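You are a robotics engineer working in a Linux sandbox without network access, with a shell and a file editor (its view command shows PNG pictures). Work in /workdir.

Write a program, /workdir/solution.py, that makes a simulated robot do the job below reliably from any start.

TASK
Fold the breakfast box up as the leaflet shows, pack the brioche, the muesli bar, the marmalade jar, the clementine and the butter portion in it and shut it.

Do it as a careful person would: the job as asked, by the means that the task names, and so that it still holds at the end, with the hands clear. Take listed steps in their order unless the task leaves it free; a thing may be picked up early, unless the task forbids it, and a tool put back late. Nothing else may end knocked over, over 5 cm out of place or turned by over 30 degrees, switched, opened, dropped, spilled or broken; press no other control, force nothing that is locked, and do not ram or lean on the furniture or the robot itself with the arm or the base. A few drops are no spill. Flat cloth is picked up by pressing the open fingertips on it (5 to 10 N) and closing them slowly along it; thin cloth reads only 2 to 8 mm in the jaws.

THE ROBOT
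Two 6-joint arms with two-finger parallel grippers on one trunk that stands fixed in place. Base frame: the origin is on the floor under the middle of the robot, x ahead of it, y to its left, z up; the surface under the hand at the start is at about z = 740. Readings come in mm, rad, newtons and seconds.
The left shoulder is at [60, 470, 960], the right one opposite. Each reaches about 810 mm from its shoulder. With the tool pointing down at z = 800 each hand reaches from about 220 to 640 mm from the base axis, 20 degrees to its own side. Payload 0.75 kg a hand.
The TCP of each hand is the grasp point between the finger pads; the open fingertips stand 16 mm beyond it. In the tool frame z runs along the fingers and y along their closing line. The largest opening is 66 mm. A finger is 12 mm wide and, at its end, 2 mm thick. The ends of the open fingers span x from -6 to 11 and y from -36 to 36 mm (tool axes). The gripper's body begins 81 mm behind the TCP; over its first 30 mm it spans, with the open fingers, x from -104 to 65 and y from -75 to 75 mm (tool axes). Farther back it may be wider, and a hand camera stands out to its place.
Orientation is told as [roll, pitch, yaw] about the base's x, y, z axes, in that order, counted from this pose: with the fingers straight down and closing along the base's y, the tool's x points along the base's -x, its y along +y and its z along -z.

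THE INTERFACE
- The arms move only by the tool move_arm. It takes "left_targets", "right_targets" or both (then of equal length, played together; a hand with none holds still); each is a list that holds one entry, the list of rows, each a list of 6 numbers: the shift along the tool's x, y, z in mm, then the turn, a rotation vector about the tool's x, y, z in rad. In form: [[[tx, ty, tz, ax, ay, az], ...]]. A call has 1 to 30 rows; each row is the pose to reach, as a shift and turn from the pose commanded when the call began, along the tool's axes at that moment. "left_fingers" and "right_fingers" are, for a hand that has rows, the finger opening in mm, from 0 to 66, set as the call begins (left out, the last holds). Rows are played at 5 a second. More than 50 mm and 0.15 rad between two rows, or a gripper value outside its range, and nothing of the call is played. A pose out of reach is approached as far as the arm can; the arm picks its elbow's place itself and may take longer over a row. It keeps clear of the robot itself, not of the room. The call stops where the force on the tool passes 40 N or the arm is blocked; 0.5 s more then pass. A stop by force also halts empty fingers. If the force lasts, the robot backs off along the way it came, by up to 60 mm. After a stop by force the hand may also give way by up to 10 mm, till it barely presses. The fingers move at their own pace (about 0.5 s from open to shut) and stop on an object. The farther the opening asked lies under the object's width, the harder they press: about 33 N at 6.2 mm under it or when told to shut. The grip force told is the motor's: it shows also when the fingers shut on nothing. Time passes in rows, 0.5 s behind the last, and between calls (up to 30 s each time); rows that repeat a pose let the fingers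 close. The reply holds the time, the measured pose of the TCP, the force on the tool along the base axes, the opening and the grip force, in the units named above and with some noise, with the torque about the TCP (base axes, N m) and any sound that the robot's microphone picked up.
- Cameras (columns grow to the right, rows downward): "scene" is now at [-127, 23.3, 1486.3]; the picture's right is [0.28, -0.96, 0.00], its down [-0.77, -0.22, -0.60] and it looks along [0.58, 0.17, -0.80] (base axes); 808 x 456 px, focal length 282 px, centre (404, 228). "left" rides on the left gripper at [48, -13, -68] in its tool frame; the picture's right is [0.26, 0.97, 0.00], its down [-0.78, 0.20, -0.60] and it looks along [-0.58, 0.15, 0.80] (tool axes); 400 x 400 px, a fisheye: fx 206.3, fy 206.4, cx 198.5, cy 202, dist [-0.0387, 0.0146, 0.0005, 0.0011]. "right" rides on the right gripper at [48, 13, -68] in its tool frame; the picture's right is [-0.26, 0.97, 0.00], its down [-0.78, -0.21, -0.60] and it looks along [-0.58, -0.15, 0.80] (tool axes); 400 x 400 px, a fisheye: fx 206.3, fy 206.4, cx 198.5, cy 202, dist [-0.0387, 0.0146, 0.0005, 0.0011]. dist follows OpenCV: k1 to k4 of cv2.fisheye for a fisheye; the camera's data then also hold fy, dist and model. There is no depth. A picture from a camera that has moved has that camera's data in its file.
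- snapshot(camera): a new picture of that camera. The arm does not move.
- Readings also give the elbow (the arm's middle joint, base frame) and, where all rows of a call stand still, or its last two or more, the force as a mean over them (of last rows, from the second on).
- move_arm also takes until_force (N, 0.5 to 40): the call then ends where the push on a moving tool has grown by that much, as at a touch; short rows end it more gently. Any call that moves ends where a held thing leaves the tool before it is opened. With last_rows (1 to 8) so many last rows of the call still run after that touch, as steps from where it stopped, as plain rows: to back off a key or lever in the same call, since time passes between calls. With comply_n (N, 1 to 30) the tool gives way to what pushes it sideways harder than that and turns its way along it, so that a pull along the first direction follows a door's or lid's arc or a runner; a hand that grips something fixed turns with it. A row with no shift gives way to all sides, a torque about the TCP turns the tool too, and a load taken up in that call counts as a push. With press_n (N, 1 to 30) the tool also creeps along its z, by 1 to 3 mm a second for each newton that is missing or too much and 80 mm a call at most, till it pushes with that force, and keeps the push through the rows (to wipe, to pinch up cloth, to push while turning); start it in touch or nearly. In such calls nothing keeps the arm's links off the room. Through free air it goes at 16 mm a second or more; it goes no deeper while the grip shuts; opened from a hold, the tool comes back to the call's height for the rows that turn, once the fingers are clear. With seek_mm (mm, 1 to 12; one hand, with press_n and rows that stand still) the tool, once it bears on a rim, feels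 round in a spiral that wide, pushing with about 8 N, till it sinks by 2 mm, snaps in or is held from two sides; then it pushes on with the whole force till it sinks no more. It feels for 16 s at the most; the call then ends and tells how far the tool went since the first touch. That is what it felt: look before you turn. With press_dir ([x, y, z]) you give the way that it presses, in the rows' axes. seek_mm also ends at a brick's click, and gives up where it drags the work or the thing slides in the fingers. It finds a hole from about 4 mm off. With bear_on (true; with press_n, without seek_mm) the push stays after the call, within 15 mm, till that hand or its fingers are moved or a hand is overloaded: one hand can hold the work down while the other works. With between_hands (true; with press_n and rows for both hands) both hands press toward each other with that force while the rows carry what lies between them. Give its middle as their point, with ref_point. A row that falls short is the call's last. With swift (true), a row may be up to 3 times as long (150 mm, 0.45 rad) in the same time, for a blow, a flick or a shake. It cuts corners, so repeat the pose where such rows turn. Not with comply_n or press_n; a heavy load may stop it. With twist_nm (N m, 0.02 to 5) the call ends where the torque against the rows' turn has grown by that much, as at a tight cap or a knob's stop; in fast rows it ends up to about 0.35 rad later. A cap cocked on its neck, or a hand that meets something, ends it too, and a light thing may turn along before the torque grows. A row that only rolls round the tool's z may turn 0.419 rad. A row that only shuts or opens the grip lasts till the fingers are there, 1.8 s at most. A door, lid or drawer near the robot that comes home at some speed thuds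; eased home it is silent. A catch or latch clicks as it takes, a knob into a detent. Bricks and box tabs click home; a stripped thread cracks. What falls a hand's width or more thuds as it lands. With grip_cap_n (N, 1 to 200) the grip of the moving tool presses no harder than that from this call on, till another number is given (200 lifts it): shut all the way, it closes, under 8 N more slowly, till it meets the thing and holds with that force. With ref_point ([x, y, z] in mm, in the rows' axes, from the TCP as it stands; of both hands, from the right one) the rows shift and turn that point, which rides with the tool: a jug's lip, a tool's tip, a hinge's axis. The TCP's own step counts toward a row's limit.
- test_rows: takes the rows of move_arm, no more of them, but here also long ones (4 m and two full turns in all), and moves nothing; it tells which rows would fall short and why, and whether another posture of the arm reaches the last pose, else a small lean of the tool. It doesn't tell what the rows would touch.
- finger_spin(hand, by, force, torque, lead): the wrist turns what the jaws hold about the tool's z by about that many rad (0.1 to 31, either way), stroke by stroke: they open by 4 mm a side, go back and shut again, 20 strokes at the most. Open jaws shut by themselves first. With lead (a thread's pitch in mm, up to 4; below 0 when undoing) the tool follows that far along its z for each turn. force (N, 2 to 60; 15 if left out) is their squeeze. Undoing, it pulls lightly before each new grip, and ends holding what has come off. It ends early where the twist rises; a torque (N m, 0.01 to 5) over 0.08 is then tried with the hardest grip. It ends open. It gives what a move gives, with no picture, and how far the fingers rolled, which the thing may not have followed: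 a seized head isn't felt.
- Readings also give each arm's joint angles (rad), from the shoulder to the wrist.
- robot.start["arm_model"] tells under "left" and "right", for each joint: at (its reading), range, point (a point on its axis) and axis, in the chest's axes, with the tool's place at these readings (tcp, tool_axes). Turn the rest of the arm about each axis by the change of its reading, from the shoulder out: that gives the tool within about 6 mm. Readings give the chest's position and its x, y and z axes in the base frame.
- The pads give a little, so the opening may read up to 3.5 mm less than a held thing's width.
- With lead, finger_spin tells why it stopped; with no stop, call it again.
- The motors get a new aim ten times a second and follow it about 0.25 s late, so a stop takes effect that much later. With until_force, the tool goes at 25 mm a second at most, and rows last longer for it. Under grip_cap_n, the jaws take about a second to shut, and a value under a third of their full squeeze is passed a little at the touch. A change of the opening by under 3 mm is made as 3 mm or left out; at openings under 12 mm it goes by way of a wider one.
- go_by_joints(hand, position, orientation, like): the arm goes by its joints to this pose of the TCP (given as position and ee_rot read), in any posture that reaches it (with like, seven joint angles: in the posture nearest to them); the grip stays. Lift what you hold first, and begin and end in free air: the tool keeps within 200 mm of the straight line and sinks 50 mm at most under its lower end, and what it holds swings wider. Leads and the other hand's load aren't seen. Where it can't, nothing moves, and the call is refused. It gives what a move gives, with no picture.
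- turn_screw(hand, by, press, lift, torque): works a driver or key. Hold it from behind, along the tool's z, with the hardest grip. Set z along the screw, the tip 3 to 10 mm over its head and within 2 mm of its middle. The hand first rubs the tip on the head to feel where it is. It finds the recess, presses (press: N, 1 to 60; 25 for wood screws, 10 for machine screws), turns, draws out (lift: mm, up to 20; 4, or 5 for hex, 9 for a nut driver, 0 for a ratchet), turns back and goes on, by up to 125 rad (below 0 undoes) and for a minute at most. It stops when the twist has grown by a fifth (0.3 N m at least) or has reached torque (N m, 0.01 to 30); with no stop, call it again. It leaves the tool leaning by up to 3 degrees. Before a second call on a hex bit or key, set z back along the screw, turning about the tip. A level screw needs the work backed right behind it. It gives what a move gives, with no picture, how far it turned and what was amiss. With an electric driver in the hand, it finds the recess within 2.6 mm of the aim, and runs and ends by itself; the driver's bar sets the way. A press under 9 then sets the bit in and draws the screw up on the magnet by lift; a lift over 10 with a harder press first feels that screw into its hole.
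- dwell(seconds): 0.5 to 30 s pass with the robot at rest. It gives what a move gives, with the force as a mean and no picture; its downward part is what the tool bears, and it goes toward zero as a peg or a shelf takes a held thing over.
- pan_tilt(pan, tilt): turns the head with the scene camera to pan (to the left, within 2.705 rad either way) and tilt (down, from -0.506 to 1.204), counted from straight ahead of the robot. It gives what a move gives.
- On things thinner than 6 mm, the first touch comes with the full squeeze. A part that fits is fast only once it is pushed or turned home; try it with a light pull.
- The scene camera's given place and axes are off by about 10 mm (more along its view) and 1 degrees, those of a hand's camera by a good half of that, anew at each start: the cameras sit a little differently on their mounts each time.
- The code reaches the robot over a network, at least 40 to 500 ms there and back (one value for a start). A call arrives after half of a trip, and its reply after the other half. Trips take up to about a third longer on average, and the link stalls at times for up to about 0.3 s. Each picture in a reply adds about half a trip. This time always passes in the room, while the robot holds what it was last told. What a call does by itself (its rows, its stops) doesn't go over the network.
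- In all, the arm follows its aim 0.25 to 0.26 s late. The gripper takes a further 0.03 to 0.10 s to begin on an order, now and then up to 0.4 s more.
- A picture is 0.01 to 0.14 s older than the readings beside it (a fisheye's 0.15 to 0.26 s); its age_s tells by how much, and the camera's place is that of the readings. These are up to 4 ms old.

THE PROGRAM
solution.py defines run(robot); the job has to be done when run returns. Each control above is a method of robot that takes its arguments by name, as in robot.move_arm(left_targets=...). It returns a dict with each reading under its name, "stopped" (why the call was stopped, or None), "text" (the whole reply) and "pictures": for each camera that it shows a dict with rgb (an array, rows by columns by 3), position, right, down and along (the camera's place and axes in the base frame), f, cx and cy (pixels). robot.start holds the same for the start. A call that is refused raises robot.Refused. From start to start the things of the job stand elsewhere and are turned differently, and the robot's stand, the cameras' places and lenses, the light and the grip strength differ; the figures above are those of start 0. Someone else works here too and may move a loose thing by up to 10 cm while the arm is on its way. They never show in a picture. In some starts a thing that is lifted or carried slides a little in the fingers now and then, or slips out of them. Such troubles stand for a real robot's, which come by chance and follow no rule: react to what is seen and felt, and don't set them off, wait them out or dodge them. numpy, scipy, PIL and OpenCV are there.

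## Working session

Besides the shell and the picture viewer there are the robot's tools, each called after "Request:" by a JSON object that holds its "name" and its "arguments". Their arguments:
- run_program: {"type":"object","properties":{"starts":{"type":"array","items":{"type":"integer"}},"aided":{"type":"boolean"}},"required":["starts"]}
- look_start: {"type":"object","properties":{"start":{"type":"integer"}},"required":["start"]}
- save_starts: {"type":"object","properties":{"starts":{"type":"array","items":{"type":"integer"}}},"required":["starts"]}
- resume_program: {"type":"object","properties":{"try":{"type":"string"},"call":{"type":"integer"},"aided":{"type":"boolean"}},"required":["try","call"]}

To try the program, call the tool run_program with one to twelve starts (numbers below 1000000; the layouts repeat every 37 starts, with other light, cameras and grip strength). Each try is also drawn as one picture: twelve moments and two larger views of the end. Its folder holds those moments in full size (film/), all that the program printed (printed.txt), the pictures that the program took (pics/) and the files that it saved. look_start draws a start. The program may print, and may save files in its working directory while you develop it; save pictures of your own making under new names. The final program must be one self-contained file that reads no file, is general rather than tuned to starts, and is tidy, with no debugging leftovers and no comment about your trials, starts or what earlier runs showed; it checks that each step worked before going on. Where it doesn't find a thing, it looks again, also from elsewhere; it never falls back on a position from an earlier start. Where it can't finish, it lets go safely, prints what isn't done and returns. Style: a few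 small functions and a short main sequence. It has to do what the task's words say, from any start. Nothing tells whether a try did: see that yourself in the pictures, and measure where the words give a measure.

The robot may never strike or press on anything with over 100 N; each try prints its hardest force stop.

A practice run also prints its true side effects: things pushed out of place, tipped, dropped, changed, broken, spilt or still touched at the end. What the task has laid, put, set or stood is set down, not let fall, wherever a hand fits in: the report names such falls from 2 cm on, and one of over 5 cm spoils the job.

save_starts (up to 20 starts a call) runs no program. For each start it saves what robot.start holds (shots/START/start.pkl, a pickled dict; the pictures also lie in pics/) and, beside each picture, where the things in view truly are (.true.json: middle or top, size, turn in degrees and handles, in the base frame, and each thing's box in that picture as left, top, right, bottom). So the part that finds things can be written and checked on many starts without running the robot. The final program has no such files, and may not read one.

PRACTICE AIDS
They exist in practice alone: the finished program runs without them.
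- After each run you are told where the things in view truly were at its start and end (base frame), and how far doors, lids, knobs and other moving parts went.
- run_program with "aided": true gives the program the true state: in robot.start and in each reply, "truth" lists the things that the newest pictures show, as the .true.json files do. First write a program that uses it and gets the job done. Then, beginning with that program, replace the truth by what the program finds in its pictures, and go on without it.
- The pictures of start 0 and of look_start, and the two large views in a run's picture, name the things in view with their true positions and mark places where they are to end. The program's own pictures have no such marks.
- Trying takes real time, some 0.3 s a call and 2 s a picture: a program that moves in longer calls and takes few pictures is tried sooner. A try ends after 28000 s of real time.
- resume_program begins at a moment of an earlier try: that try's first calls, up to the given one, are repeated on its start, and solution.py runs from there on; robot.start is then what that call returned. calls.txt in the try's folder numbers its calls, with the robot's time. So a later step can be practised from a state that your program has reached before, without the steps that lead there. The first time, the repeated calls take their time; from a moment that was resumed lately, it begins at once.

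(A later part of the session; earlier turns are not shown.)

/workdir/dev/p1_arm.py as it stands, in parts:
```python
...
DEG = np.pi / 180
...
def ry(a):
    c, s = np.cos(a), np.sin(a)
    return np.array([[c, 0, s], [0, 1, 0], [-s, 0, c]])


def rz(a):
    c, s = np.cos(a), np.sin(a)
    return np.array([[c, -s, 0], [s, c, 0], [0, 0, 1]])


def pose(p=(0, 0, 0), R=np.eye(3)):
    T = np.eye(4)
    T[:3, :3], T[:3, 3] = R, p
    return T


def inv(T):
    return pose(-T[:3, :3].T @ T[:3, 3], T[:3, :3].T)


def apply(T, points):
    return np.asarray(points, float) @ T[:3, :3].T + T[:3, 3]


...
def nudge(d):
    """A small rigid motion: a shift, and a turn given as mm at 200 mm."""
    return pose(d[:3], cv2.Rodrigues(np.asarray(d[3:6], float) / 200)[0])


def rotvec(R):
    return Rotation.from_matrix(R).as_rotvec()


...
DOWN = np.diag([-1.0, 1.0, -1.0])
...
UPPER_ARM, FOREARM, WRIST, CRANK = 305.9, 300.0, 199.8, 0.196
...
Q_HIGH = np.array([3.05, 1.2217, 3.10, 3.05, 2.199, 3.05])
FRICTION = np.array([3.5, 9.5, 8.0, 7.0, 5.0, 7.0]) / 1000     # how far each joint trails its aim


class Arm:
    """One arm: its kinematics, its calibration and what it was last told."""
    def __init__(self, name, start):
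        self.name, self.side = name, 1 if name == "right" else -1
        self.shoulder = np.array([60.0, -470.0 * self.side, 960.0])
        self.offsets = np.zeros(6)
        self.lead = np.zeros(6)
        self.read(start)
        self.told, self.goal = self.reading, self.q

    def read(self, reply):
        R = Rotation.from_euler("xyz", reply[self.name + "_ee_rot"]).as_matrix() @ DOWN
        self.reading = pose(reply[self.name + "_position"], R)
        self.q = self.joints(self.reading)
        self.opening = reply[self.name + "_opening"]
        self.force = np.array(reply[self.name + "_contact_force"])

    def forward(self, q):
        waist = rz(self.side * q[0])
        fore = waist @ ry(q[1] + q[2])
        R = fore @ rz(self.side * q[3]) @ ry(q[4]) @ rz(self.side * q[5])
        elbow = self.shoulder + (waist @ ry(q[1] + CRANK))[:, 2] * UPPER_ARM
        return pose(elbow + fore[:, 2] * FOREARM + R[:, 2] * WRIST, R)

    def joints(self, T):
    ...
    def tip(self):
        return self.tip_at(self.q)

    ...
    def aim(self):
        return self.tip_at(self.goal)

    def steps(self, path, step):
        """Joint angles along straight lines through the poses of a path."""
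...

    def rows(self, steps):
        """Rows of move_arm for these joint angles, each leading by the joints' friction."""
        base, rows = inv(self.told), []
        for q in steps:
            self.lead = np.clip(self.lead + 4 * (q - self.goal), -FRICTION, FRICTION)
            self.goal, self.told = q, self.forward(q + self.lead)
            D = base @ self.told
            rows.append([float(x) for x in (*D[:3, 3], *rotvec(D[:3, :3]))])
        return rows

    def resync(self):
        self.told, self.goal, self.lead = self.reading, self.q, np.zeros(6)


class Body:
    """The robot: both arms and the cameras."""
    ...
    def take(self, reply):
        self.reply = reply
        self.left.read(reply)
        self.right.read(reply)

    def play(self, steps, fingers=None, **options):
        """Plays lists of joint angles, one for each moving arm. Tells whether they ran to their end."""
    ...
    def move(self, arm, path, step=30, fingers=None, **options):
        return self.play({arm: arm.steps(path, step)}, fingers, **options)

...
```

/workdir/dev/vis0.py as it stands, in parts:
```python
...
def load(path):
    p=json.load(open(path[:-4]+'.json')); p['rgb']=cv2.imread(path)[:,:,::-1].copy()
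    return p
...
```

Request:
{"name": "run_program", "arguments": {"starts": [12,26], "aided": true}}

```text
start 12: the program ran to its end; ended at 264 s after 108 calls; force stops 0; side effects: none; picture: runs/015_start12/film.png
truly, at the start (base frame, mm): breakfast box middle [323.0, -70.0, 741.0], turned -174.0 degrees; brioche middle [386.0, 334.0, 757.0], turned -118.0 degrees; breakfast box inside top [323.0, -72.0, 743.0], turned -174.0 degrees; muesli bar middle [596.0, 299.0, 749.0], turned 87.0 degrees; marmalade jar middle [608.0, 126.0, 760.0], turned 90.0 degrees; clementine middle [518.0, 130.0, 759.0], turned 10.0 degrees; butter portion middle [489.0, 202.0, 748.0], turned 21.0 degrees; breakfast box back wall middle [337.0, -195.0, 741.0], turned to -0.0 degrees (shut 90.0, open 0.0); breakfast box left side middle [453.0, -56.0, 741.0], turned to 0.0 degrees (shut 90.0, open 0.0); breakfast box front wall middle [309.0, 55.0, 741.0], turned to -0.0 degrees (shut 90.0, open 0.0); breakfast box right side middle [193.0, -85.0, 741.0], turned to 0.0 degrees (shut 90.0, open 0.0); breakfast box left back ear middle [466.0, -178.0, 741.0], turned to 0.0 degrees (shut 90.0, open 0.0); breakfast box wall top middle [305.0, 87.0, 741.0], turned to -0.0 degrees (shut 90.0, open 0.0); breakfast box left front ear middle [439.0, 66.0, 741.0], turned to -0.0 degrees (shut 90.0, open 0.0); breakfast box right back ear middle [206.0, -207.0, 741.0], turned to 0.0 degrees (shut 90.0, open 0.0); breakfast box right front ear middle [180.0, 37.0, 741.0], turned to -0.0 degrees (shut 90.0, open 0.0)
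truly, at the end (base frame, mm): breakfast box middle [323.0, -70.0, 741.0], turned -174.0 degrees; brioche middle [386.0, 334.0, 757.0], turned -118.0 degrees; breakfast box inside top [323.0, -72.0, 743.0], turned -174.0 degrees; muesli bar middle [596.0, 299.0, 749.0], turned 87.0 degrees; marmalade jar middle [608.0, 126.0, 760.0], turned 90.0 degrees; clementine middle [518.0, 130.0, 759.0], turned 10.0 degrees; butter portion middle [489.0, 202.0, 748.0], turned 21.0 degrees; breakfast box left back ear middle [466.0, -178.0, 741.0], turned to 0.0 degrees (shut 90.0, open 0.0); breakfast box left lid wing middle [469.0, -306.0, 741.0], turned to 0.0 degrees (shut 90.0, open 0.0); breakfast box left side middle [453.0, -56.0, 741.0], turned to 0.0 degrees (shut 90.0, open 0.0); breakfast box left front ear middle [439.0, 66.0, 741.0], turned to -0.0 degrees (shut 90.0, open 0.0); breakfast box back wall middle [337.0, -195.0, 741.0], turned to -0.0 degrees (shut 90.0, open 0.0); leaflet middle [709.0, -165.0, 873.0], turned -91.0 degrees; breakfast box lid middle [350.0, -315.0, 741.0], turned to 0.0 degrees (shut 90.0, open 0.0); breakfast box inner wall middle [302.0, 119.0, 741.0], turned to -0.0 degrees (shut 90.0, open 0.0); breakfast box wall top middle [305.0, 87.0, 741.0], turned to -0.0 degrees (shut 90.0, open 0.0)
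truly, parts that move: breakfast box back wall turns from 90 (shut) to 0 (open) degrees: -0 at the start, -0 to -0 on the way, -0 at the end; breakfast box left side turns from 90 (shut) to 0 (open) degrees: 0 at the start, 0 to 0 on the way, 0 at the end; breakfast box front wall turns from 90 (shut) to 0 (open) degrees: -0 at the start, -0 to -0 on the way, -0 at the end; breakfast box right side turns from 90 (shut) to 0 (open) degrees: 0 at the start, 0 to 0 on the way, 0 at the end; breakfast box left back ear turns from 90 (shut) to 0 (open) degrees: 0 at the start, 0 to 0 on the way, 0 at the end; breakfast box wall top turns from 90 (shut) to 0 (open) degrees: -0 at the start, -0 to -0 on the way, -0 at the end; breakfast box left front ear turns from 90 (shut) to 0 (open) degrees: -0 at the start, -0 to -0 on the way, -0 at the end; breakfast box right back ear turns from 90 (shut) to 0 (open) degrees: 0 at the start, 0 to 0 on the way, 0 at the end

start 26: the program ran to its end; ended at 253 s after 108 calls; force stops 0; side effects: none; picture: runs/015_start26/film.png
truly, at the start (base frame, mm): breakfast box middle [423.0, -117.0, 741.0], turned 168.0 degrees; brioche middle [413.0, 219.0, 757.0], turned -7.0 degrees; breakfast box inside top [422.0, -119.0, 743.0], turned 168.0 degrees; muesli bar middle [411.0, 337.0, 749.0], turned 127.0 degrees; marmalade jar middle [664.0, 177.0, 760.0], turned 74.0 degrees; clementine middle [554.0, 393.0, 759.0], turned 70.0 degrees; butter portion middle [271.0, 197.0, 748.0], turned 11.0 degrees; breakfast box right side middle [295.0, -90.0, 741.0], turned to 0.0 degrees (shut 90.0, open 0.0); breakfast box right front ear middle [320.0, 30.0, 741.0], turned to -0.0 degrees (shut 90.0, open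 0.0); breakfast box right back ear middle [270.0, -210.0, 741.0], turned to 0.0 degrees (shut 90.0, open 0.0); breakfast box front wall middle [449.0, 6.0, 741.0], turned to -0.0 degrees (shut 90.0, open 0.0); breakfast box wall top middle [455.0, 38.0, 741.0], turned to -0.0 degrees (shut 90.0, open 0.0); breakfast box back wall middle [397.0, -240.0, 741.0], turned to -0.0 degrees (shut 90.0, open 0.0); breakfast box inner wall middle [462.0, 69.0, 741.0], turned to -0.0 degrees (shut 90.0, open 0.0); breakfast box right lid wing middle [254.0, -337.0, 741.0], turned to 0.0 degrees (shut 90.0, open 0.0); breakfast box left side middle [551.0, -144.0, 741.0], turned to 0.0 degrees (shut 90.0, open 0.0)
truly, at the end (base frame, mm): breakfast box middle [423.0, -117.0, 741.0], turned 168.0 degrees; brioche middle [413.0, 219.0, 757.0], turned -7.0 degrees; breakfast box inside top [422.0, -119.0, 743.0], turned 168.0 degrees; muesli bar middle [411.0, 337.0, 749.0], turned 127.0 degrees; marmalade jar middle [664.0, 177.0, 760.0], turned 74.0 degrees; clementine middle [554.0, 393.0, 759.0], turned 70.0 degrees; butter portion middle [271.0, 197.0, 748.0], turned 11.0 degrees; breakfast box left side middle [551.0, -144.0, 741.0], turned to 0.0 degrees (shut 90.0, open 0.0); breakfast box left back ear middle [525.0, -264.0, 741.0], turned to 0.0 degrees (shut 90.0, open 0.0); breakfast box back wall middle [397.0, -240.0, 741.0], turned to -0.0 degrees (shut 90.0, open 0.0); breakfast box inner wall middle [462.0, 69.0, 741.0], turned to -0.0 degrees (shut 90.0, open 0.0); breakfast box wall top middle [455.0, 38.0, 741.0], turned to -0.0 degrees (shut 90.0, open 0.0); breakfast box front wall middle [449.0, 6.0, 741.0], turned to -0.0 degrees (shut 90.0, open 0.0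); breakfast box left front ear middle [576.0, -24.0, 741.0], turned to -0.0 degrees (shut 90.0, open 0.0); breakfast box left lid wing middle [489.0, -386.0, 741.0], turned to 0.0 degrees (shut 90.0, open 0.0); breakfast box lid middle [372.0, -358.0, 741.0], turned to 0.0 degrees (shut 90.0, open 0.0)
truly, parts that move: breakfast box right side turns from 90 (shut) to 0 (open) degrees: 0 at the start, 0 to 0 on the way, 0 at the end; breakfast box right front ear turns from 90 (shut) to 0 (open) degrees: -0 at the start, -0 to -0 on the way, -0 at the end; breakfast box right back ear turns from 90 (shut) to 0 (open) degrees: 0 at the start, 0 to 0 on the way, 0 at the end; breakfast box front wall turns from 90 (shut) to 0 (open) degrees: -0 at the start, -0 to -0 on the way, -0 at the end; breakfast box wall top turns from 90 (shut) to 0 (open) degrees: -0 at the start, -0 to -0 on the way, -0 at the end; breakfast box back wall turns from 90 (shut) to 0 (open) degrees: -0 at the start, -0 to -0 on the way, -0 at the end; breakfast box inner wall turns from 90 (shut) to 0 (open) degrees: -0 at the start, -0 to -0 on the way, -0 at the end; breakfast box right lid wing turns from 90 (shut) to 0 (open) degrees: 0 at the start, 0 to 0 on the way, 0 at the end
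```

```bash
cd /workdir && cat > dev/an9.py <<'E'
import pickle, numpy as np
np.set_printoptions(suppress=True, precision=1, linewidth=200)
for st in (12,26):
  log=pickle.load(open(f'runs/015_start{st}/log.pkl','rb'))
  for arm in ('left','right'):
    print(st,arm)
    for r in (330,420,500,560,640,480):
        l=[x for x in log if x['arm']==arm and x['r']==r and x['ok']]
        if not l: continue
        e=np.array([(x['goal']-x['q'])*1000 for x in l]); s=np.array([x['s'] for x in l])
        print(r,len(l),' | '.join('%5.1f(%.1f) %5.1f(%.1f)'%(e[s[:,j]>0,j].mean(),e[s[:,j]>0,j].std(),e[s[:,j]<0,j].mean(),e[s[:,j]<0,j].std()) for j in range(6)))
    for rate in (3,10,40):
        l=[x for x in log if x['arm']==arm and x['rate']==rate and x['ok']]
        print(rate,np.mean([(x['goal']-x['q'])*1000*x['s'] for x in l],0))
E
python dev/an9.py
```

```text
12 left
330 12   3.1(1.1)  -2.0(2.0) |   6.7(1.5) -11.1(1.4) |   8.9(2.6)  -8.0(2.8) |   3.6(1.5)  -4.4(2.4) |   1.9(2.3)  -6.3(5.0) |   2.6(2.8)  -1.8(1.3)
420 12   1.5(2.9)  -1.9(1.5) |   5.5(1.9) -18.8(3.5) |   9.7(2.9)  -7.1(1.7) |   4.3(2.9)  -4.2(2.7) |   2.0(2.4)  -7.0(2.3) |   2.3(4.3)  -5.0(2.7)
500 12   2.2(2.2)  -1.3(2.3) |   2.2(0.6) -23.7(2.8) |  11.8(2.7)  -6.9(5.2) |   3.8(1.7)  -3.6(1.6) |  -1.2(2.2)  -6.6(1.4) |   3.6(2.8)  -4.3(0.9)
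560 12   2.1(2.3)   0.1(2.0) |  -0.7(5.3) -35.1(6.9) |  15.2(10.4)  10.1(12.6) |   4.9(1.1)  -3.6(1.7) | -10.3(9.4) -11.4(4.3) |   1.7(1.3)  -4.7(2.2)
640 12   1.5(2.4)  -0.9(1.5) |   4.1(2.2) -27.9(4.0) |   7.7(3.7)  -9.5(6.3) |   1.5(3.0)  -1.4(3.3) |  -0.3(3.2)  -9.8(1.8) |   3.7(5.5)  -5.3(2.7)
480 12   2.3(1.8)  -0.7(1.6) |   1.0(4.7) -30.2(6.3) |  12.7(6.7)   3.6(10.2) |   3.5(2.2)  -5.3(1.1) |  -3.2(7.0) -10.0(3.5) |   2.1(2.7)  -4.6(2.4)
3 [ 2.4 13.7  5.9  3.5  3.9  3.6]
10 [ 2.8 14.8  5.5  3.2  1.1  2.8]
40 [-0.3 13.   9.5  4.3  4.9  4. ]
12 right
330 12   5.0(1.9)  -0.8(2.5) |   9.9(1.2)  -9.6(2.3) |   3.9(0.7) -11.0(2.7) |  -5.6(2.7) -12.5(2.8) |   8.8(3.2)   1.0(3.3) |  11.1(1.4)   4.9(3.2)
420 12   3.0(1.4)  -2.9(0.8) |   9.6(2.5) -13.2(2.0) |   3.1(4.0) -10.8(3.0) |  -4.3(1.4) -10.7(1.0) |   7.8(3.2)  -2.1(2.5) |   7.3(2.3)   1.5(1.6)
500 12   1.5(2.9)  -1.3(4.2) |   9.4(4.3) -20.2(1.1) |   2.7(5.8) -13.2(3.0) |  -3.5(1.8) -11.0(2.8) |   9.0(4.0)  -0.2(3.0) |   5.8(2.8)  -1.1(4.4)
560 12   2.4(1.8)   0.8(2.3) |   5.8(2.6) -26.1(3.3) |   6.0(7.4)  -2.4(6.1) |  -5.2(2.1) -11.7(2.4) |   4.2(2.8)  -6.4(3.2) |   5.8(1.8)  -0.5(1.4)
640 12   2.2(2.8)  -1.3(2.8) |   9.6(3.3) -23.6(1.9) |   3.4(2.5) -12.3(5.7) |  -8.2(3.6) -16.1(2.4) |   3.9(2.9)  -4.9(4.2) |   8.2(3.4)   1.5(3.3)
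480 12   2.5(2.6)  -2.4(2.4) |   2.1(7.0) -24.1(5.6) |   7.5(6.8)   0.4(14.5) |  -3.9(2.6) -10.5(1.6) |   5.1(4.9)  -6.8(6.8) |   5.3(2.5)  -1.3(3.4)
3 [ 3.9 13.3  2.9  3.2  6.   2.5]
10 [ 2.6 13.7  8.1  3.2  4.   4.1]
40 [-0.4 13.9  7.9  4.   4.5  3. ]
26 left
330 12   2.2(3.6)  -2.9(1.1) |   7.1(0.9) -11.4(1.4) |   9.2(2.5)  -8.4(1.9) |   2.2(2.9)  -6.1(2.8) |   2.6(2.2)  -6.0(5.6) |   3.1(2.5)  -1.6(3.1)
420 12   1.0(1.5)  -2.9(1.7) |   8.3(2.5) -18.9(1.6) |   9.4(3.0) -10.7(3.8) |   2.2(2.2)  -4.4(2.1) |   3.9(4.3)  -8.6(2.9) |   3.0(3.4)  -4.5(1.9)
500 12   2.6(1.7)  -0.8(2.6) |   3.9(1.7) -25.0(3.2) |   9.8(6.6)  -3.4(3.0) |   1.8(2.1)  -5.8(2.3) |  -0.1(4.6)  -9.6(6.1) |   4.0(1.6)  -1.8(1.9)
560 12   1.1(1.5)  -0.1(1.6) |   3.4(3.8) -32.3(3.5) |  10.6(7.1)  -0.9(10.9) |   1.0(2.9)  -5.9(2.1) |   0.6(5.9)  -9.0(3.9) |   3.0(2.2)  -3.4(2.0)
640 12  -0.4(3.6)  -0.4(2.5) |   4.8(3.7) -27.6(2.6) |   1.5(5.5)  -7.5(3.3) |   4.6(4.1)  -7.4(3.9) |   1.2(4.3)  -7.3(5.0) |   3.5(5.7)  -1.5(2.3)
480 12   1.5(1.2)   0.9(2.7) |  -0.7(5.0) -30.3(3.1) |  11.3(6.2)   3.0(9.4) |  -0.5(2.0)  -4.8(1.6) |  -3.2(3.3)  -7.9(5.8) |   3.8(1.8)  -2.4(3.8)
3 [ 2.6 13.   4.1  3.6  3.5  3.4]
10 [ 2.  15.2  7.   2.6  5.9  2.2]
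40 [-0.9 14.9  8.9  5.3  3.9  3.3]
26 right
330 12   3.0(2.6)  -1.5(1.7) |   9.8(1.2) -11.0(1.1) |   2.4(1.7) -11.7(1.8) |  -7.7(3.6) -15.9(2.9) |   6.9(2.1)   1.8(2.8) |   9.8(2.7)   3.3(3.1)
420 12   4.1(1.7)   0.4(2.3) |   9.1(1.8) -16.0(2.0) |   2.3(1.9) -11.9(3.2) |  -6.3(2.1) -18.8(0.7) |   7.5(2.0)  -0.5(3.3) |   9.7(1.7)   2.9(3.0)
500 12   1.7(1.9)  -0.4(1.9) |   5.5(1.9) -21.7(5.0) |   4.1(3.2) -12.5(8.2) |  -8.5(2.4) -15.5(2.4) |   5.3(3.7)  -2.7(1.8) |   5.2(4.2)  -0.0(2.7)
560 12   2.7(2.1)   1.9(2.4) |   4.2(2.3) -28.9(8.8) |   2.5(10.2)  -1.2(12.7) |  -9.0(1.9) -16.7(1.5) |   1.6(12.4)  -3.0(2.4) |   3.4(1.7)  -0.9(2.9)
640 12   1.7(3.7)   0.3(2.0) |   6.8(2.7) -24.7(2.3) |   0.7(4.8) -14.4(6.9) | -10.6(4.8) -18.9(3.4) |   5.3(4.6)  -4.9(4.1) |   6.1(3.6)   3.9(3.1)
480 12   1.7(1.8)  -1.3(1.3) |   7.6(4.5) -27.1(2.0) |  -2.0(8.0)  -3.3(7.3) |  -8.1(1.9) -15.9(2.9) |   4.7(4.3)   1.5(4.3) |   2.4(1.9)  -2.2(2.6)
3 [ 2.6 14.   4.   4.   2.8  2.6]
10 [ 1.7 14.8  7.7  3.3  2.8  1.5]
40 [-0.4 14.3  4.6  5.5  4.1  3.3]
```

```bash
cd /workdir && cat > dev/an9.py <<'E'
import pickle, numpy as np
exec(open('dev/p1_arm.py').read())
np.set_printoptions(suppress=True, precision=1, linewidth=200)
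D=[]
for st in (12,26):
  log=pickle.load(open(f'runs/015_start{st}/log.pkl','rb')); s0=pickle.load(open(f'shots/{st}/start.pkl','rb'))
  for arm in ('left','right'):
    A=Arm(arm,s0); print(st,arm,np.array(s0[arm+'_ee_rot'])*1000,s0[arm+'_position'],s0[arm+'_joint angles'], A.q*1000)
    D.append((A,[x for x in log if x['arm']==arm and x['ok']]))
def load(A,q):
    T=A.forward(q); w=T[:3,3]-T[:3,2]*WRIST*0.5-A.shoulder
    e=UPPER_ARM*np.sin(q[1]+CRANK); r=np.hypot(w[0],w[1]); return e,r
def model(p,A,x):
    e,r=load(A,x['goal']); s=x['s']; g=(e+r)/1000-0.7; g2=(r-e)/100-2.5
    f=p[:6].copy(); f[1]+=p[6]*g; f[2]+=p[7]*g2
    b=np.zeros(6); b[1]=p[8]+p[9]*g; b[2]=p[10]+p[11]*g2; b[4]=p[12]
    return (f*s+b)/1000
def res(p,show=False):
    o=[]
    for i,(A,l) in enumerate(D):
        E=A.told@nudge(p[13+6*i:19+6*i])@inv(A.told); oo=[]
        for x in l:
            qc=A.joints(E@A.forward(x['goal']))
            P=A.forward(qc-model(p,A,x)); M=A.forward(x['q'])
            oo.append([*(rz(-A.side*0.55)@(M[:3,3]-P[:3,3])),*(rotvec(P[:3,:3].T@M[:3,:3])*200)])
        oo=np.array(oo)
        if show:
            print(A.name,'E',p[13+6*i:16+6*i],p[16+6*i:19+6*i]*5)
            for r in (330,420,500,560,640,480):
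                m=np.array([x['r']==r for x in l]); print('  ',r,oo[m].mean(0),oo[m].std(0))
        o.append(oo.ravel())
    return np.concatenate(o+[p[13:]*0.3])
r=least_squares(res,np.zeros(37),loss='soft_l1'); print(r.x[:13]); res(r.x,True)
E
python dev/an9.py
```

```text
12 left [ 7. 14. -2.] [361.8, 297.7, 1049.6] [0.518, -0.028, 0.0, 1.639, 0.002, 1.548, 0.515] [ 518.3  -28.8 1640.5    0.8 1545.5  516.2]
12 right [-14.  11.   5.] [340.9, -86.3, 974.8] [0.939, 0.436, 0.0, 1.241, 0.0, 1.482, 0.932] [ 938.6  436.4 1241.8    0.5 1481.2  933.5]
26 left [10. 12. -2.] [336.4, 247.7, 1065.9] [0.677, -0.005, 0.0, 1.559, 0.0, 1.606, 0.674] [ 677.5   -5.7 1558.8   -0.3 1604.1  675.4]
26 right [-16.   7.   5.] [282.6, -57.6, 1062.6] [1.077, 0.421, 0.0, 0.972, 0.0, 1.765, 1.072] [1076.5  420.2  973.9   -1.5 1764.9 1071.1]
[  1.8  14.    6.6   3.4   3.2   3.   14.4   0.9  -7.2 -21.8  -2.3  -4.7   0.1]
left E [-0.7 -0.4 -0.5] [-0.3  0.7 -1.3]
   330 [-0.1  0.2 -0.1  0.1 -0.   0.2] [0.5 0.6 0.8 0.4 0.3 0.3]
   420 [ 0.2 -0.2 -0.1 -0.  -0.1  0.1] [0.6 0.7 0.5 0.5 0.5 0.5]
   500 [ 0.1  0.  -0.  -0.  -0.   0.1] [1.  1.2 0.7 0.3 0.5 0.6]
   560 [ 0.1  0.5  0.4 -0.2  0.2 -0.3] [0.8 1.3 0.7 0.3 0.6 0.7]
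   640 [-0.3 -0.2  0.   0.1  0.2  0. ] [0.9 1.3 0.5 0.5 0.4 0.7]
   480 [-0.3  0.   0.   0.1  0.1 -0.1] [0.8 0.8 0.6 0.4 0.7 0.6]
right E [ 0.1  0.6 -2.2] [-9.4 -0.3 -1.2]
   330 [ 0.1 -0.1 -0.2  0.   0.  -0.1] [0.6 0.7 0.7 0.4 0.5 0.4]
   420 [-0.2  0.3  0.2  0.2  0.  -0.1] [0.5 0.8 0.8 0.2 0.5 0.4]
   500 [-0.1  0.2 -0.4  0.2 -0.1  0.1] [0.7 1.6 0.6 0.4 0.6 0.5]
   560 [ 0.2 -0.4  0.3 -0.1  0.   0. ] [0.8 1.3 1.2 0.5 0.5 0.5]
   640 [-0.1  0.2  0.7 -0.2  0.2  0.2] [0.8 1.4 0.9 0.4 0.4 0.5]
   480 [ 0.1  0.1 -0.3  0.   0.2 -0.1] [0.7 1.3 0.9 0.5 0.4 0.7]
left E [-0.6 -0.4 -0.3] [ 1.1  1.7 -0.2]
   330 [ 0.2 -0.1  0.1 -0.  -0.2  0.1] [0.5 0.7 0.7 0.5 0.5 0.4]
   420 [-0.2 -0.3  0.2 -0.2 -0.1  0. ] [1.  0.5 0.6 0.4 0.6 0.4]
   500 [ 0.3  0.4  0.5  0.  -0.1 -0. ] [0.8 1.3 1.  0.4 0.8 0.6]
   560 [ 0.2  0.1  0.2  0.1 -0.3 -0.1] [1.1 1.1 1.4 0.5 0.9 0.5]
   640 [-0.3 -0.2 -0.  -0.   0.1  0.3] [0.9 1.8 0.6 0.4 0.6 0.7]
   480 [-0.2  0.4 -0.5  0.2  0.2  0.1] [0.9 1.2 0.8 0.5 0.8 0.6]
right E [-0.2 -0.  -2.5] [-11.2   4.4   0.3]
   330 [-0.1  0.1  0.   0.3 -0.1 -0.1] [0.4 0.6 0.7 0.6 0.4 0.4]
   420 [-0.  -0.3  0.3  0.1 -0.2  0. ] [0.5 0.6 0.7 0.6 0.4 0.5]
   500 [-0.1  0.3 -0.2  0.   0.3  0.1] [1.1 0.9 0.7 0.5 0.6 0.6]
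   560 [ 0.3 -0.4  0.2 -0.2  0.   0.1] [0.9 1.3 1.2 0.4 0.9 0.7]
   640 [-0.3  0.1  0.1 -0.   0.3 -0.1] [0.7 1.4 0.8 0.4 0.6 0.6]
   480 [ 0.1  0.4 -0.2 -0.  -0.1 -0.1] [1.1 0.8 1.2 0.5 1.  0.6]
```

```bash
cd /workdir && cat >> dev/an9.py <<'E'
print('-----')
def jac(A,q):
    T=A.forward(q); J=[]
    for j in range(6):
        d=np.zeros(6); d[j]=1e-5; U=A.forward(q+d)
        J.append([*((U[:3,3]-T[:3,3])/1000),*rotvec(U[:3,:3]@T[:3,:3].T)])
    return np.array(J).T/1e-5
p=r.x
for i,(A,l) in enumerate(D):
    E=A.told@nudge(p[13+6*i:19+6*i])@inv(A.told)
    e=np.array([A.joints(E@A.forward(x['goal']))-x['q'] for x in l]); t=np.array([-jac(A,x['q']).T@np.r_[x['F'],x['T']] for x in l])
    s=np.array([x['s'] for x in l])
    print(A.name,['%.0f/%.0f %.2f r%.2f f%.2f'%(np.polyfit(e[:,j],t[:,j],1)[0],1/np.polyfit(t[:,j],e[:,j],1)[0],np.polyfit(e[:,j],t[:,j],1)[1],np.corrcoef(e[:,j],t[:,j])[0,1],(t[:,j]*s[:,j]).mean()) for j in range(6)])
    print('   ratio',(t*s).mean(0)/(e*s).mean(0))
E
python dev/an9.py | sed -n '/-----/,$p'; cat runs/007_start12/printed.txt | head -40
```

```text
-----
left ['24/462 -0.01 r0.23 f0.03', '27/214 -0.17 r0.35 f0.36', '112/300 0.37 r0.61 f1.65', '10/73 0.01 r0.37 f0.06', '42/1465 0.12 r0.17 f0.29', '2/22 -0.00 r0.32 f0.01']
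   ratio [ 16.9  26.4 217.8  16.2  88.8   2.3]
right ['14/478 -0.01 r0.17 f0.07', '27/192 -0.06 r0.38 f0.38', '115/337 0.41 r0.59 f1.54', '12/64 0.00 r0.42 f0.06', '52/919 0.25 r0.24 f0.36', '2/23 0.00 r0.33 f0.01']
   ratio [ 31.2  27.3 250.   16.9  75.    3.3]
left ['18/497 -0.05 r0.19 f0.09', '24/242 -0.13 r0.31 f0.36', '164/262 0.76 r0.79 f1.66', '12/52 -0.01 r0.49 f0.07', '-3/-18747 0.19 r-0.01 f0.26', '1/59 -0.00 r0.14 f0.01']
   ratio [ 77.1  25.4 234.   18.8  58.6   3.7]
right ['39/282 -0.01 r0.37 f0.01', '25/142 -0.05 r0.42 f0.40', '96/322 0.49 r0.55 f1.24', '6/70 0.00 r0.29 f0.04', '20/2477 0.28 r0.09 f0.21', '1/61 0.00 r0.13 f0.01']
   ratio [  7.6  27.9 237.2   9.9  67.1   3.6]
STOP stopped in row 3 (right hand): the force on the tool passed its limit at 43 N (the readings are from after the stop); the commanded pose is now the measured one
STOP stopped in row 7 (right hand): the force on the tool changed by as much as was asked; the commanded pose now lies on the row's line, as far along as the tool got
time_s: 158.4
left_position: [329.1, 255.6, 870.9]
left_ee_rot: [-0.122, -0.311, -0.965]
left_contact_force: [1.1, 0.0, -0.3]
left_torque: [-0.01, 0.03, 0.0]
left_opening: 65.9
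left_finger_force: 0.1
left_joint angles: [0.534, 0.037, 0.0, 2.255, 0.398, 0.656, -0.745]
left_elbow: [120.9, 433.7, 1257.9]
right_position: [380.8, -71.1, 768.1]
right_ee_rot: [0.002, 0.0, -0.002]
right_contact_force: [3.4, 2.2, -2.5]
right_torque: [0.14, -0.19, 0.04]
right_opening: 65.9
right_finger_force: 0.0
right_joint angles: [0.894, 0.801, 0.0, 1.326, 0.002, 1.014, 0.894]
right_elbow: [221.1, -269.9, 1125.9]
right joints allow a turn about the tool's z of: [2.094, -3.84]
chest position: [-0.0, -0.0, 960.0]
chest axes: [[1.0, 0.0, 0.0], [0.0, 1.0, 0.0], [0.0, 0.0, 1.0]]
head pan, tilt: [0.188, 0.824]
stops so far: 1, the hardest at 43 N
stopped in row 7 (right hand): the force on the tool changed by as much as was asked; the commanded pose now lies on the row's line, as far along as the tool got
```

```bash
cd /workdir && python - <<'E'
s=open('dev/p1_arm.py').read()
s=s.replace('''FRICTION = np.array([3.5, 9.5, 8.0, 7.0, 5.0, 7.0]) / 1000     # how far each joint trails its aim
''','''STIFFNESS = np.array([100.0, 600.0, 500.0, 170.0, 80.0, 25.0])  # of the joints, N m/rad
''')
s=s.replace('''        self.lead = np.zeros(6)
        self.read(start)''','''        self.heading = np.zeros(6)
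        self.read(start)''')
s=s.replace('''    def rows(self, steps):''','''    def lead(self, q):
        """How far the joints trail their aim through friction and weight, on their present heading."""
        elbow = UPPER_ARM * np.sin(q[1] + CRANK)
        hand = np.linalg.norm((apply(self.forward(q), (0, 0, -WRIST / 2)) - self.shoulder)[:2])
        load = (elbow + hand) / 1000 - 0.7
        friction = np.array([1.8, 14 + 14.4 * load, 6.6, 3.4, 3.2, 3.0])
        sag = np.array([0, -7.2 - 21.8 * load, 9.5 - 0.047 * (hand - elbow), 0, 0, 0])
        return (friction * self.heading + sag) / 1000

    def rows(self, steps):''')
s=s.replace('''            self.lead = np.clip(self.lead + 4 * (q - self.goal), -FRICTION, FRICTION)
            self.goal, self.told = q, self.forward(q + self.lead)''','''            self.heading = np.clip(self.heading + 500 * (q - self.goal), -1, 1)
            self.goal, self.told = q, self.forward(q + self.lead(q))''')
s=s.replace("self.told, self.goal, self.lead = self.reading, self.q, np.zeros(6)","self.told, self.goal, self.heading = self.reading, self.q, np.zeros(6)")
open('dev/p1_arm.py','w').write(s)
E
cat > dev/e10.py <<'E'
def run(robot):
    b = Body(robot); L, R = b.left, b.right; log = []
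    for a in (L, R):
        p = [380, -470 * a.side, 1000]
        b.take(robot.go_by_joints(hand=a.name, position=p, orientation=[0, 0, 0])); print(b.reply['text'] if a is R else '')
        a.resync(); a.told = pose(p, DOWN)
    rng = np.random.default_rng(0); e = []
    for i in range(10):
        b.play({a: a.steps([pose([420, -470 * a.side, 950], DOWN) @ nudge(rng.normal(0, 35, 6))], 30) for a in (L, R)})
        e.append([[*(a.tip - a.aim)[:3, 3], *rotvec(a.tip[:3, :3] @ a.aim[:3, :3].T) * 1000] for a in (L, R)])
    print(np.mean(e, 0), np.std(e, 0))
    for p, t in (((380, -540), 0), ((520, -540), 0), ((520, -540), 30)):
        O = ry(-t * DEG) @ DOWN
        b.move(R, [pose((*p, 800), O), pose((*p, 765), O)], fingers=0)
        z = 765
        while R.force[2] < 20:
            z -= 3; b.move(R, [pose((*p, z), O)])
        for d in ((0, 0, -4), (4, 0, -4), (8, 0, -4), (12, 0, -4), (0, 0, -4), (-4, 0, -4), (-8, 0, -4), (0, 0, -4), (0, 8, -4), (0, 16, -4), (0, 24, -4), (0, 0, -4), (0, -12, -4), (0, -24, -4), (0, 0, -4), (0, 0, 0), (0, 0, 4), (0, 0, 8)):
            ok = b.move(R, [pose(np.add((*p, z), d), O)], step=4)
            log.append(dict(qc=R.joints(R.told), lead=R.lead(R.goal), q=R.q, F=R.force, T=b.reply['right_torque'], ok=ok, d=d))
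            print(d, R.tip[:3, 3], R.force, ok)
        b.move(R, [pose((*p, 800), O)])
    pickle.dump(log, open('log.pkl', 'wb'))
E
cat dev/p1_arm.py dev/dbg.py dev/e10.py > solution.py
```

```text
(no output)
```

Request:
{"name": "run_program", "arguments": {"starts": [12], "aided": true}}

```text
start 12: the program ran to its end; ended at 144 s after 102 calls; force stops 15, the hardest at 46 N; side effects: none; picture: runs/016_start12/film.png
truly, at the start (base frame, mm): breakfast box middle [323.0, -70.0, 741.0], turned -174.0 degrees; brioche middle [386.0, 334.0, 757.0], turned -118.0 degrees; breakfast box inside top [323.0, -72.0, 743.0], turned -174.0 degrees; muesli bar middle [596.0, 299.0, 749.0], turned 87.0 degrees; marmalade jar middle [608.0, 126.0, 760.0], turned 90.0 degrees; clementine middle [518.0, 130.0, 759.0], turned 10.0 degrees; butter portion middle [489.0, 202.0, 748.0], turned 21.0 degrees; breakfast box back wall middle [337.0, -195.0, 741.0], turned to -0.0 degrees (shut 90.0, open 0.0); breakfast box left side middle [453.0, -56.0, 741.0], turned to 0.0 degrees (shut 90.0, open 0.0); breakfast box front wall middle [309.0, 55.0, 741.0], turned to -0.0 degrees (shut 90.0, open 0.0); breakfast box right side middle [193.0, -85.0, 741.0], turned to 0.0 degrees (shut 90.0, open 0.0); breakfast box left back ear middle [466.0, -178.0, 741.0], turned to 0.0 degrees (shut 90.0, open 0.0); breakfast box wall top middle [305.0, 87.0, 741.0], turned to -0.0 degrees (shut 90.0, open 0.0); breakfast box left front ear middle [439.0, 66.0, 741.0], turned to -0.0 degrees (shut 90.0, open 0.0); breakfast box right back ear middle [206.0, -207.0, 741.0], turned to 0.0 degrees (shut 90.0, open 0.0); breakfast box right front ear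 middle [180.0, 37.0, 741.0], turned to -0.0 degrees (shut 90.0, open 0.0)
truly, at the end (base frame, mm): breakfast box middle [323.0, -70.0, 741.0], turned -174.0 degrees; brioche middle [386.0, 334.0, 757.0], turned -118.0 degrees; breakfast box inside top [323.0, -72.0, 743.0], turned -174.0 degrees; muesli bar middle [596.0, 299.0, 749.0], turned 87.0 degrees; marmalade jar middle [608.0, 126.0, 760.0], turned 90.0 degrees; clementine middle [518.0, 130.0, 759.0], turned 10.0 degrees; butter portion middle [489.0, 202.0, 748.0], turned 21.0 degrees; breakfast box lid flap middle [362.0, -430.0, 741.0], turned to 0.0 degrees (shut 90.0, open 0.0); breakfast box left lid wing middle [469.0, -306.0, 741.0], turned to 0.0 degrees (shut 90.0, open 0.0); breakfast box lid middle [350.0, -315.0, 741.0], turned to 0.0 degrees (shut 90.0, open 0.0); hopper lid middle [462.0, 716.0, 756.0], turned -89.0 degrees; name card middle [346.0, 697.0, 766.0], turned -89.0 degrees; card holder middle [322.0, 697.0, 748.0], turned -89.0 degrees; name card middle [298.0, 696.0, 766.0], turned -89.0 degrees; breakfast box right lid wing middle [231.0, -332.0, 741.0], turned to 0.0 degrees (shut 90.0, open 0.0); breakfast box left back ear middle [466.0, -178.0, 741.0], turned to 0.0 degrees (shut 90.0, open 0.0)
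truly, parts that move: breakfast box back wall turns from 90 (shut) to 0 (open) degrees: -0 at the start, -0 to -0 on the way, -0 at the end; breakfast box left side turns from 90 (shut) to 0 (open) degrees: 0 at the start, 0 to 0 on the way, 0 at the end; breakfast box front wall turns from 90 (shut) to 0 (open) degrees: -0 at the start, -0 to -0 on the way, -0 at the end; breakfast box right side turns from 90 (shut) to 0 (open) degrees: 0 at the start, 0 to 0 on the way, 0 at the end; breakfast box left back ear turns from 90 (shut) to 0 (open) degrees: 0 at the start, 0 to 0 on the way, 0 at the end; breakfast box wall top turns from 90 (shut) to 0 (open) degrees: -0 at the start, -0 to -0 on the way, -0 at the end; breakfast box left front ear turns from 90 (shut) to 0 (open) degrees: -0 at the start, -0 to -0 on the way, -0 at the end; breakfast box right back ear turns from 90 (shut) to 0 (open) degrees: 0 at the start, 0 to 0 on the way, 0 at the end
5.7 -537.3  740.1] [ -5.6 -10.4  15.4] True
(0, 0, -4) [ 375.7 -537.   739.7] [-18.7   5.6  31.9] True
(0, -12, -4) [ 375.4 -536.8  740.1] [-0.6  0.9  8.5] False
(0, -24, -4) [ 375.4 -536.8  740.1] [0.5 0.3 8.5] False
(0, 0, -4) [ 375.8 -537.2  739.7] [-11.1   4.6  34.6] True
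(0, 0, 0) [ 375.5 -536.9  740. ] [-1.4  3.7  6.6] True
(0, 0, 4) [ 375.6 -539.8  740.7] [ 2.9 -0.1 -3.4] True
(0, 0, 8) [ 377.1 -540.1  744.1] [ 1.1 -0.4 -3.7] True
(0, 0, -4) [ 516.5 -542.6  739.7] [-17.1   3.2  25.5] True
(4, 0, -4) [ 516.4 -543.   739.5] [-27.3   3.8  28.2] True
(8, 0, -4) [ 516.  -542.7  740. ] [0.3 1.  7.2] False
(12, 0, -4) [ 519.  -542.9  740. ] [-0.2  0.2  5.1] False
(0, 0, -4) [ 519.3 -542.9  739.7] [-8.5 -0.5 23.5] True
(-4, 0, -4) [ 519.1 -542.7  740.2] [1.1 0.  6.9] True
(-8, 0, -4) [ 519.  -542.4  740.3] [ 7.3 -1.2  3.5] True
(0, 0, -4) [ 519.4 -542.8  740. ] [-17.4   2.2  18.9] True
(0, 8, -4) [ 519.4 -542.9  740. ] [-3.9 -2.2 13.6] True
(0, 16, -4) [ 519.5 -542.7  740.1] [-2.2 -4.4  9.2] True
(0, 24, -4) [ 521.3 -538.2  740.3] [ 0.1 -6.8  7.2] True
(0, 0, -4) [ 521.9 -536.4  740. ] [-15.8   3.1  18.1] True
(0, -12, -4) [ 522.  -536.4  739.9] [-16.9   7.3  20.1] True
(0, -24, -4) [ 522.  -536.5  739.7] [-21.2  10.8  23.6] True
(0, 0, -4) [ 523.6 -539.7  739.8] [1.4 0.4 6.7] True
(0, 0, 0) [ 522.8 -539.3  740.1] [ 3.5 -0.6 -3.1] True
(0, 0, 4) [ 520.  -539.2  740.5] [ 4.2  0.3 -3.4] True
(0, 0, 8) [ 520.3 -539.2  743.7] [ 6.1 -1.1 -4.5] True
(0, 0, -4) [ 526.9 -541.1  742.8] [-3.3  0.9  6. ] False
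(4, 0, -4) [ 526.8 -541.3  742.3] [-5.7  1.4  6.4] False
(8, 0, -4) [ 528.3 -541.9  742.6] [-2.2  1.1  4.5] False
(12, 0, -4) [ 529.2 -542.3  742.2] [-0.4 -1.   2.3] False
(0, 0, -4) [ 530.9 -542.6  742.6] [-1.7 -0.4 14.6] True
(-4, 0, -4) [ 527.9 -541.6  743.4] [ 8.2 -1.1  2. ] True
(-8, 0, -4) [ 524.5 -541.   743.6] [ 8.4 -0.8  0.9] True
(0, 0, -4) [ 524.3 -541.2  742.8] [-3.2  0.5  4.9] False
(0, 8, -4) [ 525.2 -541.7  742.2] [-20.5   0.1  27.5] True
(0, 16, -4) [ 525.1 -541.6  742.3] [-10.5  -3.2  17.1] True
(0, 24, -4) [ 525.3 -541.7  742.7] [-3.1 -7.1  7. ] True
(0, 0, -4) [ 525.1 -541.3  742.2] [-24.3   4.4  29.6] True
(0, -12, -4) [ 525.2 -541.7  742.7] [-2.3  0.7  4.1] False
(0, -24, -4) [ 525.8 -542.4  742.6] [-3.7 -0.2  4.3] False
(0, 0, -4) [ 527.  -543.6  742.2] [-13.6   1.7  23.3] True
(0, 0, 0) [ 525.1 -542.8  742.2] [ 4.3 -1.8  1.4] True
(0, 0, 4) [ 524.  -542.4  742.2] [ 6.6 -2.3 -2.8] True
(0, 0, 8) [ 521.3 -541.2  742. ] [ 5.3 -2.  -4.3] True
```

```bash
cd /workdir && head -36 runs/016_start12/printed.txt | grep -v '^left_\|^chest\|^head'; cat > dev/an10.py <<'E'
import pickle, numpy as np
exec(open('dev/p1_arm.py').read())
np.set_printoptions(suppress=True, precision=1, linewidth=200)
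log=pickle.load(open('runs/016_start12/log.pkl','rb')); s0=pickle.load(open('shots/12/start.pkl','rb')); A=Arm('right',s0)
def jac(A,q):
    T=A.forward(q); J=[]
    for j in range(6):
        d=np.zeros(6); d[j]=1e-5; U=A.forward(q+d)
        J.append([*((U[:3,3]-T[:3,3])/1000),*rotvec(U[:3,:3]@T[:3,:3].T)])
    return np.array(J).T/1e-5
de=[];dt=[]
for a,b in zip(log,log[1:]):
    if a['ok'] and b['ok'] and np.abs(a['q']-b['q']).max()<.05:
        de.append((b['qc']-b['q'])-(a['qc']-a['q'])); dt.append(-jac(A,b['q']).T@(np.r_[b['F'],b['T']]-np.r_[a['F'],a['T']]))
de=np.array(de);dt=np.array(dt)
for j in range(6): print(j,'%.0f %.0f'%(de[:,j]@dt[:,j]/(de[:,j]@de[:,j]),dt[:,j]@dt[:,j]/(de[:,j]@dt[:,j])))
for e,t in zip(de,dt): print(e*1000,t)
E
python dev/an10.py
```

```text
time_s: 3.6
right_position: [380.0, -469.4, 993.3]
right_ee_rot: [-0.002, 0.023, 0.004]
right_contact_force: [6.9, -0.5, 2.1]
right_torque: [0.04, 0.17, -0.05]
right_opening: 65.9
right_finger_force: 0.1
right_joint angles: [0.003, -0.086, 0.0, 1.895, -0.002, 1.356, 0.0]
right_elbow: [93.1, -470.1, 1264.2]
[[-1.5  0.2 -6.5  0.9 16.2  0.3]
 [-1.1 -0.2 -5.5 -0.5 15.1  0. ]] [[1.2 0.9 1.4 2.9 3.1 2.2]
 [0.5 0.6 1.  3.1 2.7 2.2]]
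(0, 0, -4) [ 375.  -538.5  739.7] [-10.9   2.2  38.7] True
(4, 0, -4) [ 375.1 -536.6  740.3] [0.3 0.8 3.2] False
(8, 0, -4) [ 375.1 -536.8  740.2] [0.  0.6 8.2] False
(12, 0, -4) [ 375.2 -537.2  740.2] [-1.1  1.5  8.6] False
(0, 0, -4) [ 375.1 -536.8  740.2] [-1.8  0.2  7.2] False
(-4, 0, -4) [ 375.5 -537.1  739.8] [-6.6  3.5 33.3] True
(-8, 0, -4) [ 375.3 -536.3  740.3] [ 2.   3.6 12.5] True
(0, 0, -4) [ 375.5 -537.   739.7] [-19.3   5.8  32.8] True
(0, 8, -4) [ 375.5 -537.2  739.8] [-9.3 -0.6 24. ] True
(0, 16, -4) [ 375.7 -537.3  740. ] [-6.8 -6.6 17.9] True
(0, 24, -4) [ 375.7 -537.3  740.1] [ -5.6 -10.4  15.4] True
(0, 0, -4) [ 375.7 -537.   739.7] [-18.7   5.6  31.9] True
0 62 66
1 120 176
2 210 228
3 16 78
4 95 465
5 2 9
[ -2.5 -20.1  -0.6  -7.3  16.2   8.1] [-0.7 -4.8  0.8 -0.1  1.9  0.1]
[  7.9  25.6 -25.5   8.5  -5.5   1. ] [ 0.8  2.4 -6.5  0.2 -4.2 -0. ]
[ 21.2 -18.1  18.1   8.7  -6.5   4.8] [ 1.3 -0.9  3.4  0.6  1.9  0.1]
[22.1 -7.3  4.   6.6 -1.2  1.5] [ 1.8 -1.2  0.8  0.5  0.8 -0.1]
[21.7  0.3  0.4  8.   5.   4.8] [ 1.1 -0.4  0.6  0.4  0.4  0. ]
[-68.3  24.8 -21.6 -23.6   2.1 -33.5] [-4.   2.3 -4.6 -1.6 -3.1 -0.2]
[ -1.3 -31.   -3.7   2.   24.1  -6. ] [-0.3 -6.9  0.4 -0.1  2.3 -0. ]
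[ 7.9 -9.8  0.4  2.5 13.3 -2.3] [ 1.  -2.   1.   0.2  1.2 -0.1]
[ 0.3 -1.6 -0.1 -0.9  8.8  1.1] [ 0.2 -0.  -0.4  0.1  0.   0.1]
[  1.2   1.5 -15.1   2.5  -4.   -0.3] [ 0.4 -0.6 -3.2  0.1 -1.8  0. ]
[ -1.7 -27.6   1.4  -3.2  13.9   3.6] [-0.9 -5.6  0.2 -0.3  2.1 -0. ]
[-2.  -0.4  2.4 -3.4 14.2  3.6] [ 0.1 -0.2  1.8 -0.   1.3  0. ]
[  5.1  33.3 -26.5   2.3  -8.9   2.1] [ 0.3  2.2 -6.2  0.  -4.9 -0. ]
[ 16.2 -23.2  19.9   2.9  -9.    3.4] [1.1 0.  4.  0.4 2.5 0. ]
[ 14.8 -10.5   5.    5.3  -3.8   0.4] [ 0.9 -1.5 -0.1  0.3  0.5 -0. ]
[ 5.5  0.   0.9  4.2  7.4 -0.4] [ 0.9 -0.4  0.6  0.4  0.5  0. ]
[-52.8  31.5 -21.6 -17.1   6.8 -11.1] [-3.5  2.  -3.9 -1.2 -3.1 -0. ]
[-22.6   1.3  -3.3  -8.1  -4.2  -5.4] [-1.8  0.5 -0.3 -0.7 -0.4 -0.1]
[-22.3  -0.7   0.1  -6.7  -9.9  -4.3] [-1.3  0.5 -1.2 -0.5 -1.1 -0. ]
[ 56.2 -31.6  21.3  10.9  11.   22.9] [ 3.2 -3.2  5.4  1.1  4.7  0.1]
[-0.8 -4.1 -7.8  0.7 21.4 -2.2] [ 0.3 -3.6 -0.9  0.   0.9 -0. ]
[ 0.2 -8.   0.3  1.3 -5.4  1.3] [-0.5 -0.   0.2 -0.1  0.1  0. ]
[-0.1 -2.4  1.5  0.1  0.9 -0.2] [ 0.5 -0.1  0.6  0.2  0.4 -0. ]
[ 17.4 -15.   17.7  57.6  -0.8 -55.3] [ 0.8 -2.6  1.9 -0.1  0.4  0. ]
[ 17.1 -12.5   3.7  34.6   0.9 -34.2] [ 1.2 -3.   0.9 -0.   0.5  0. ]
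```

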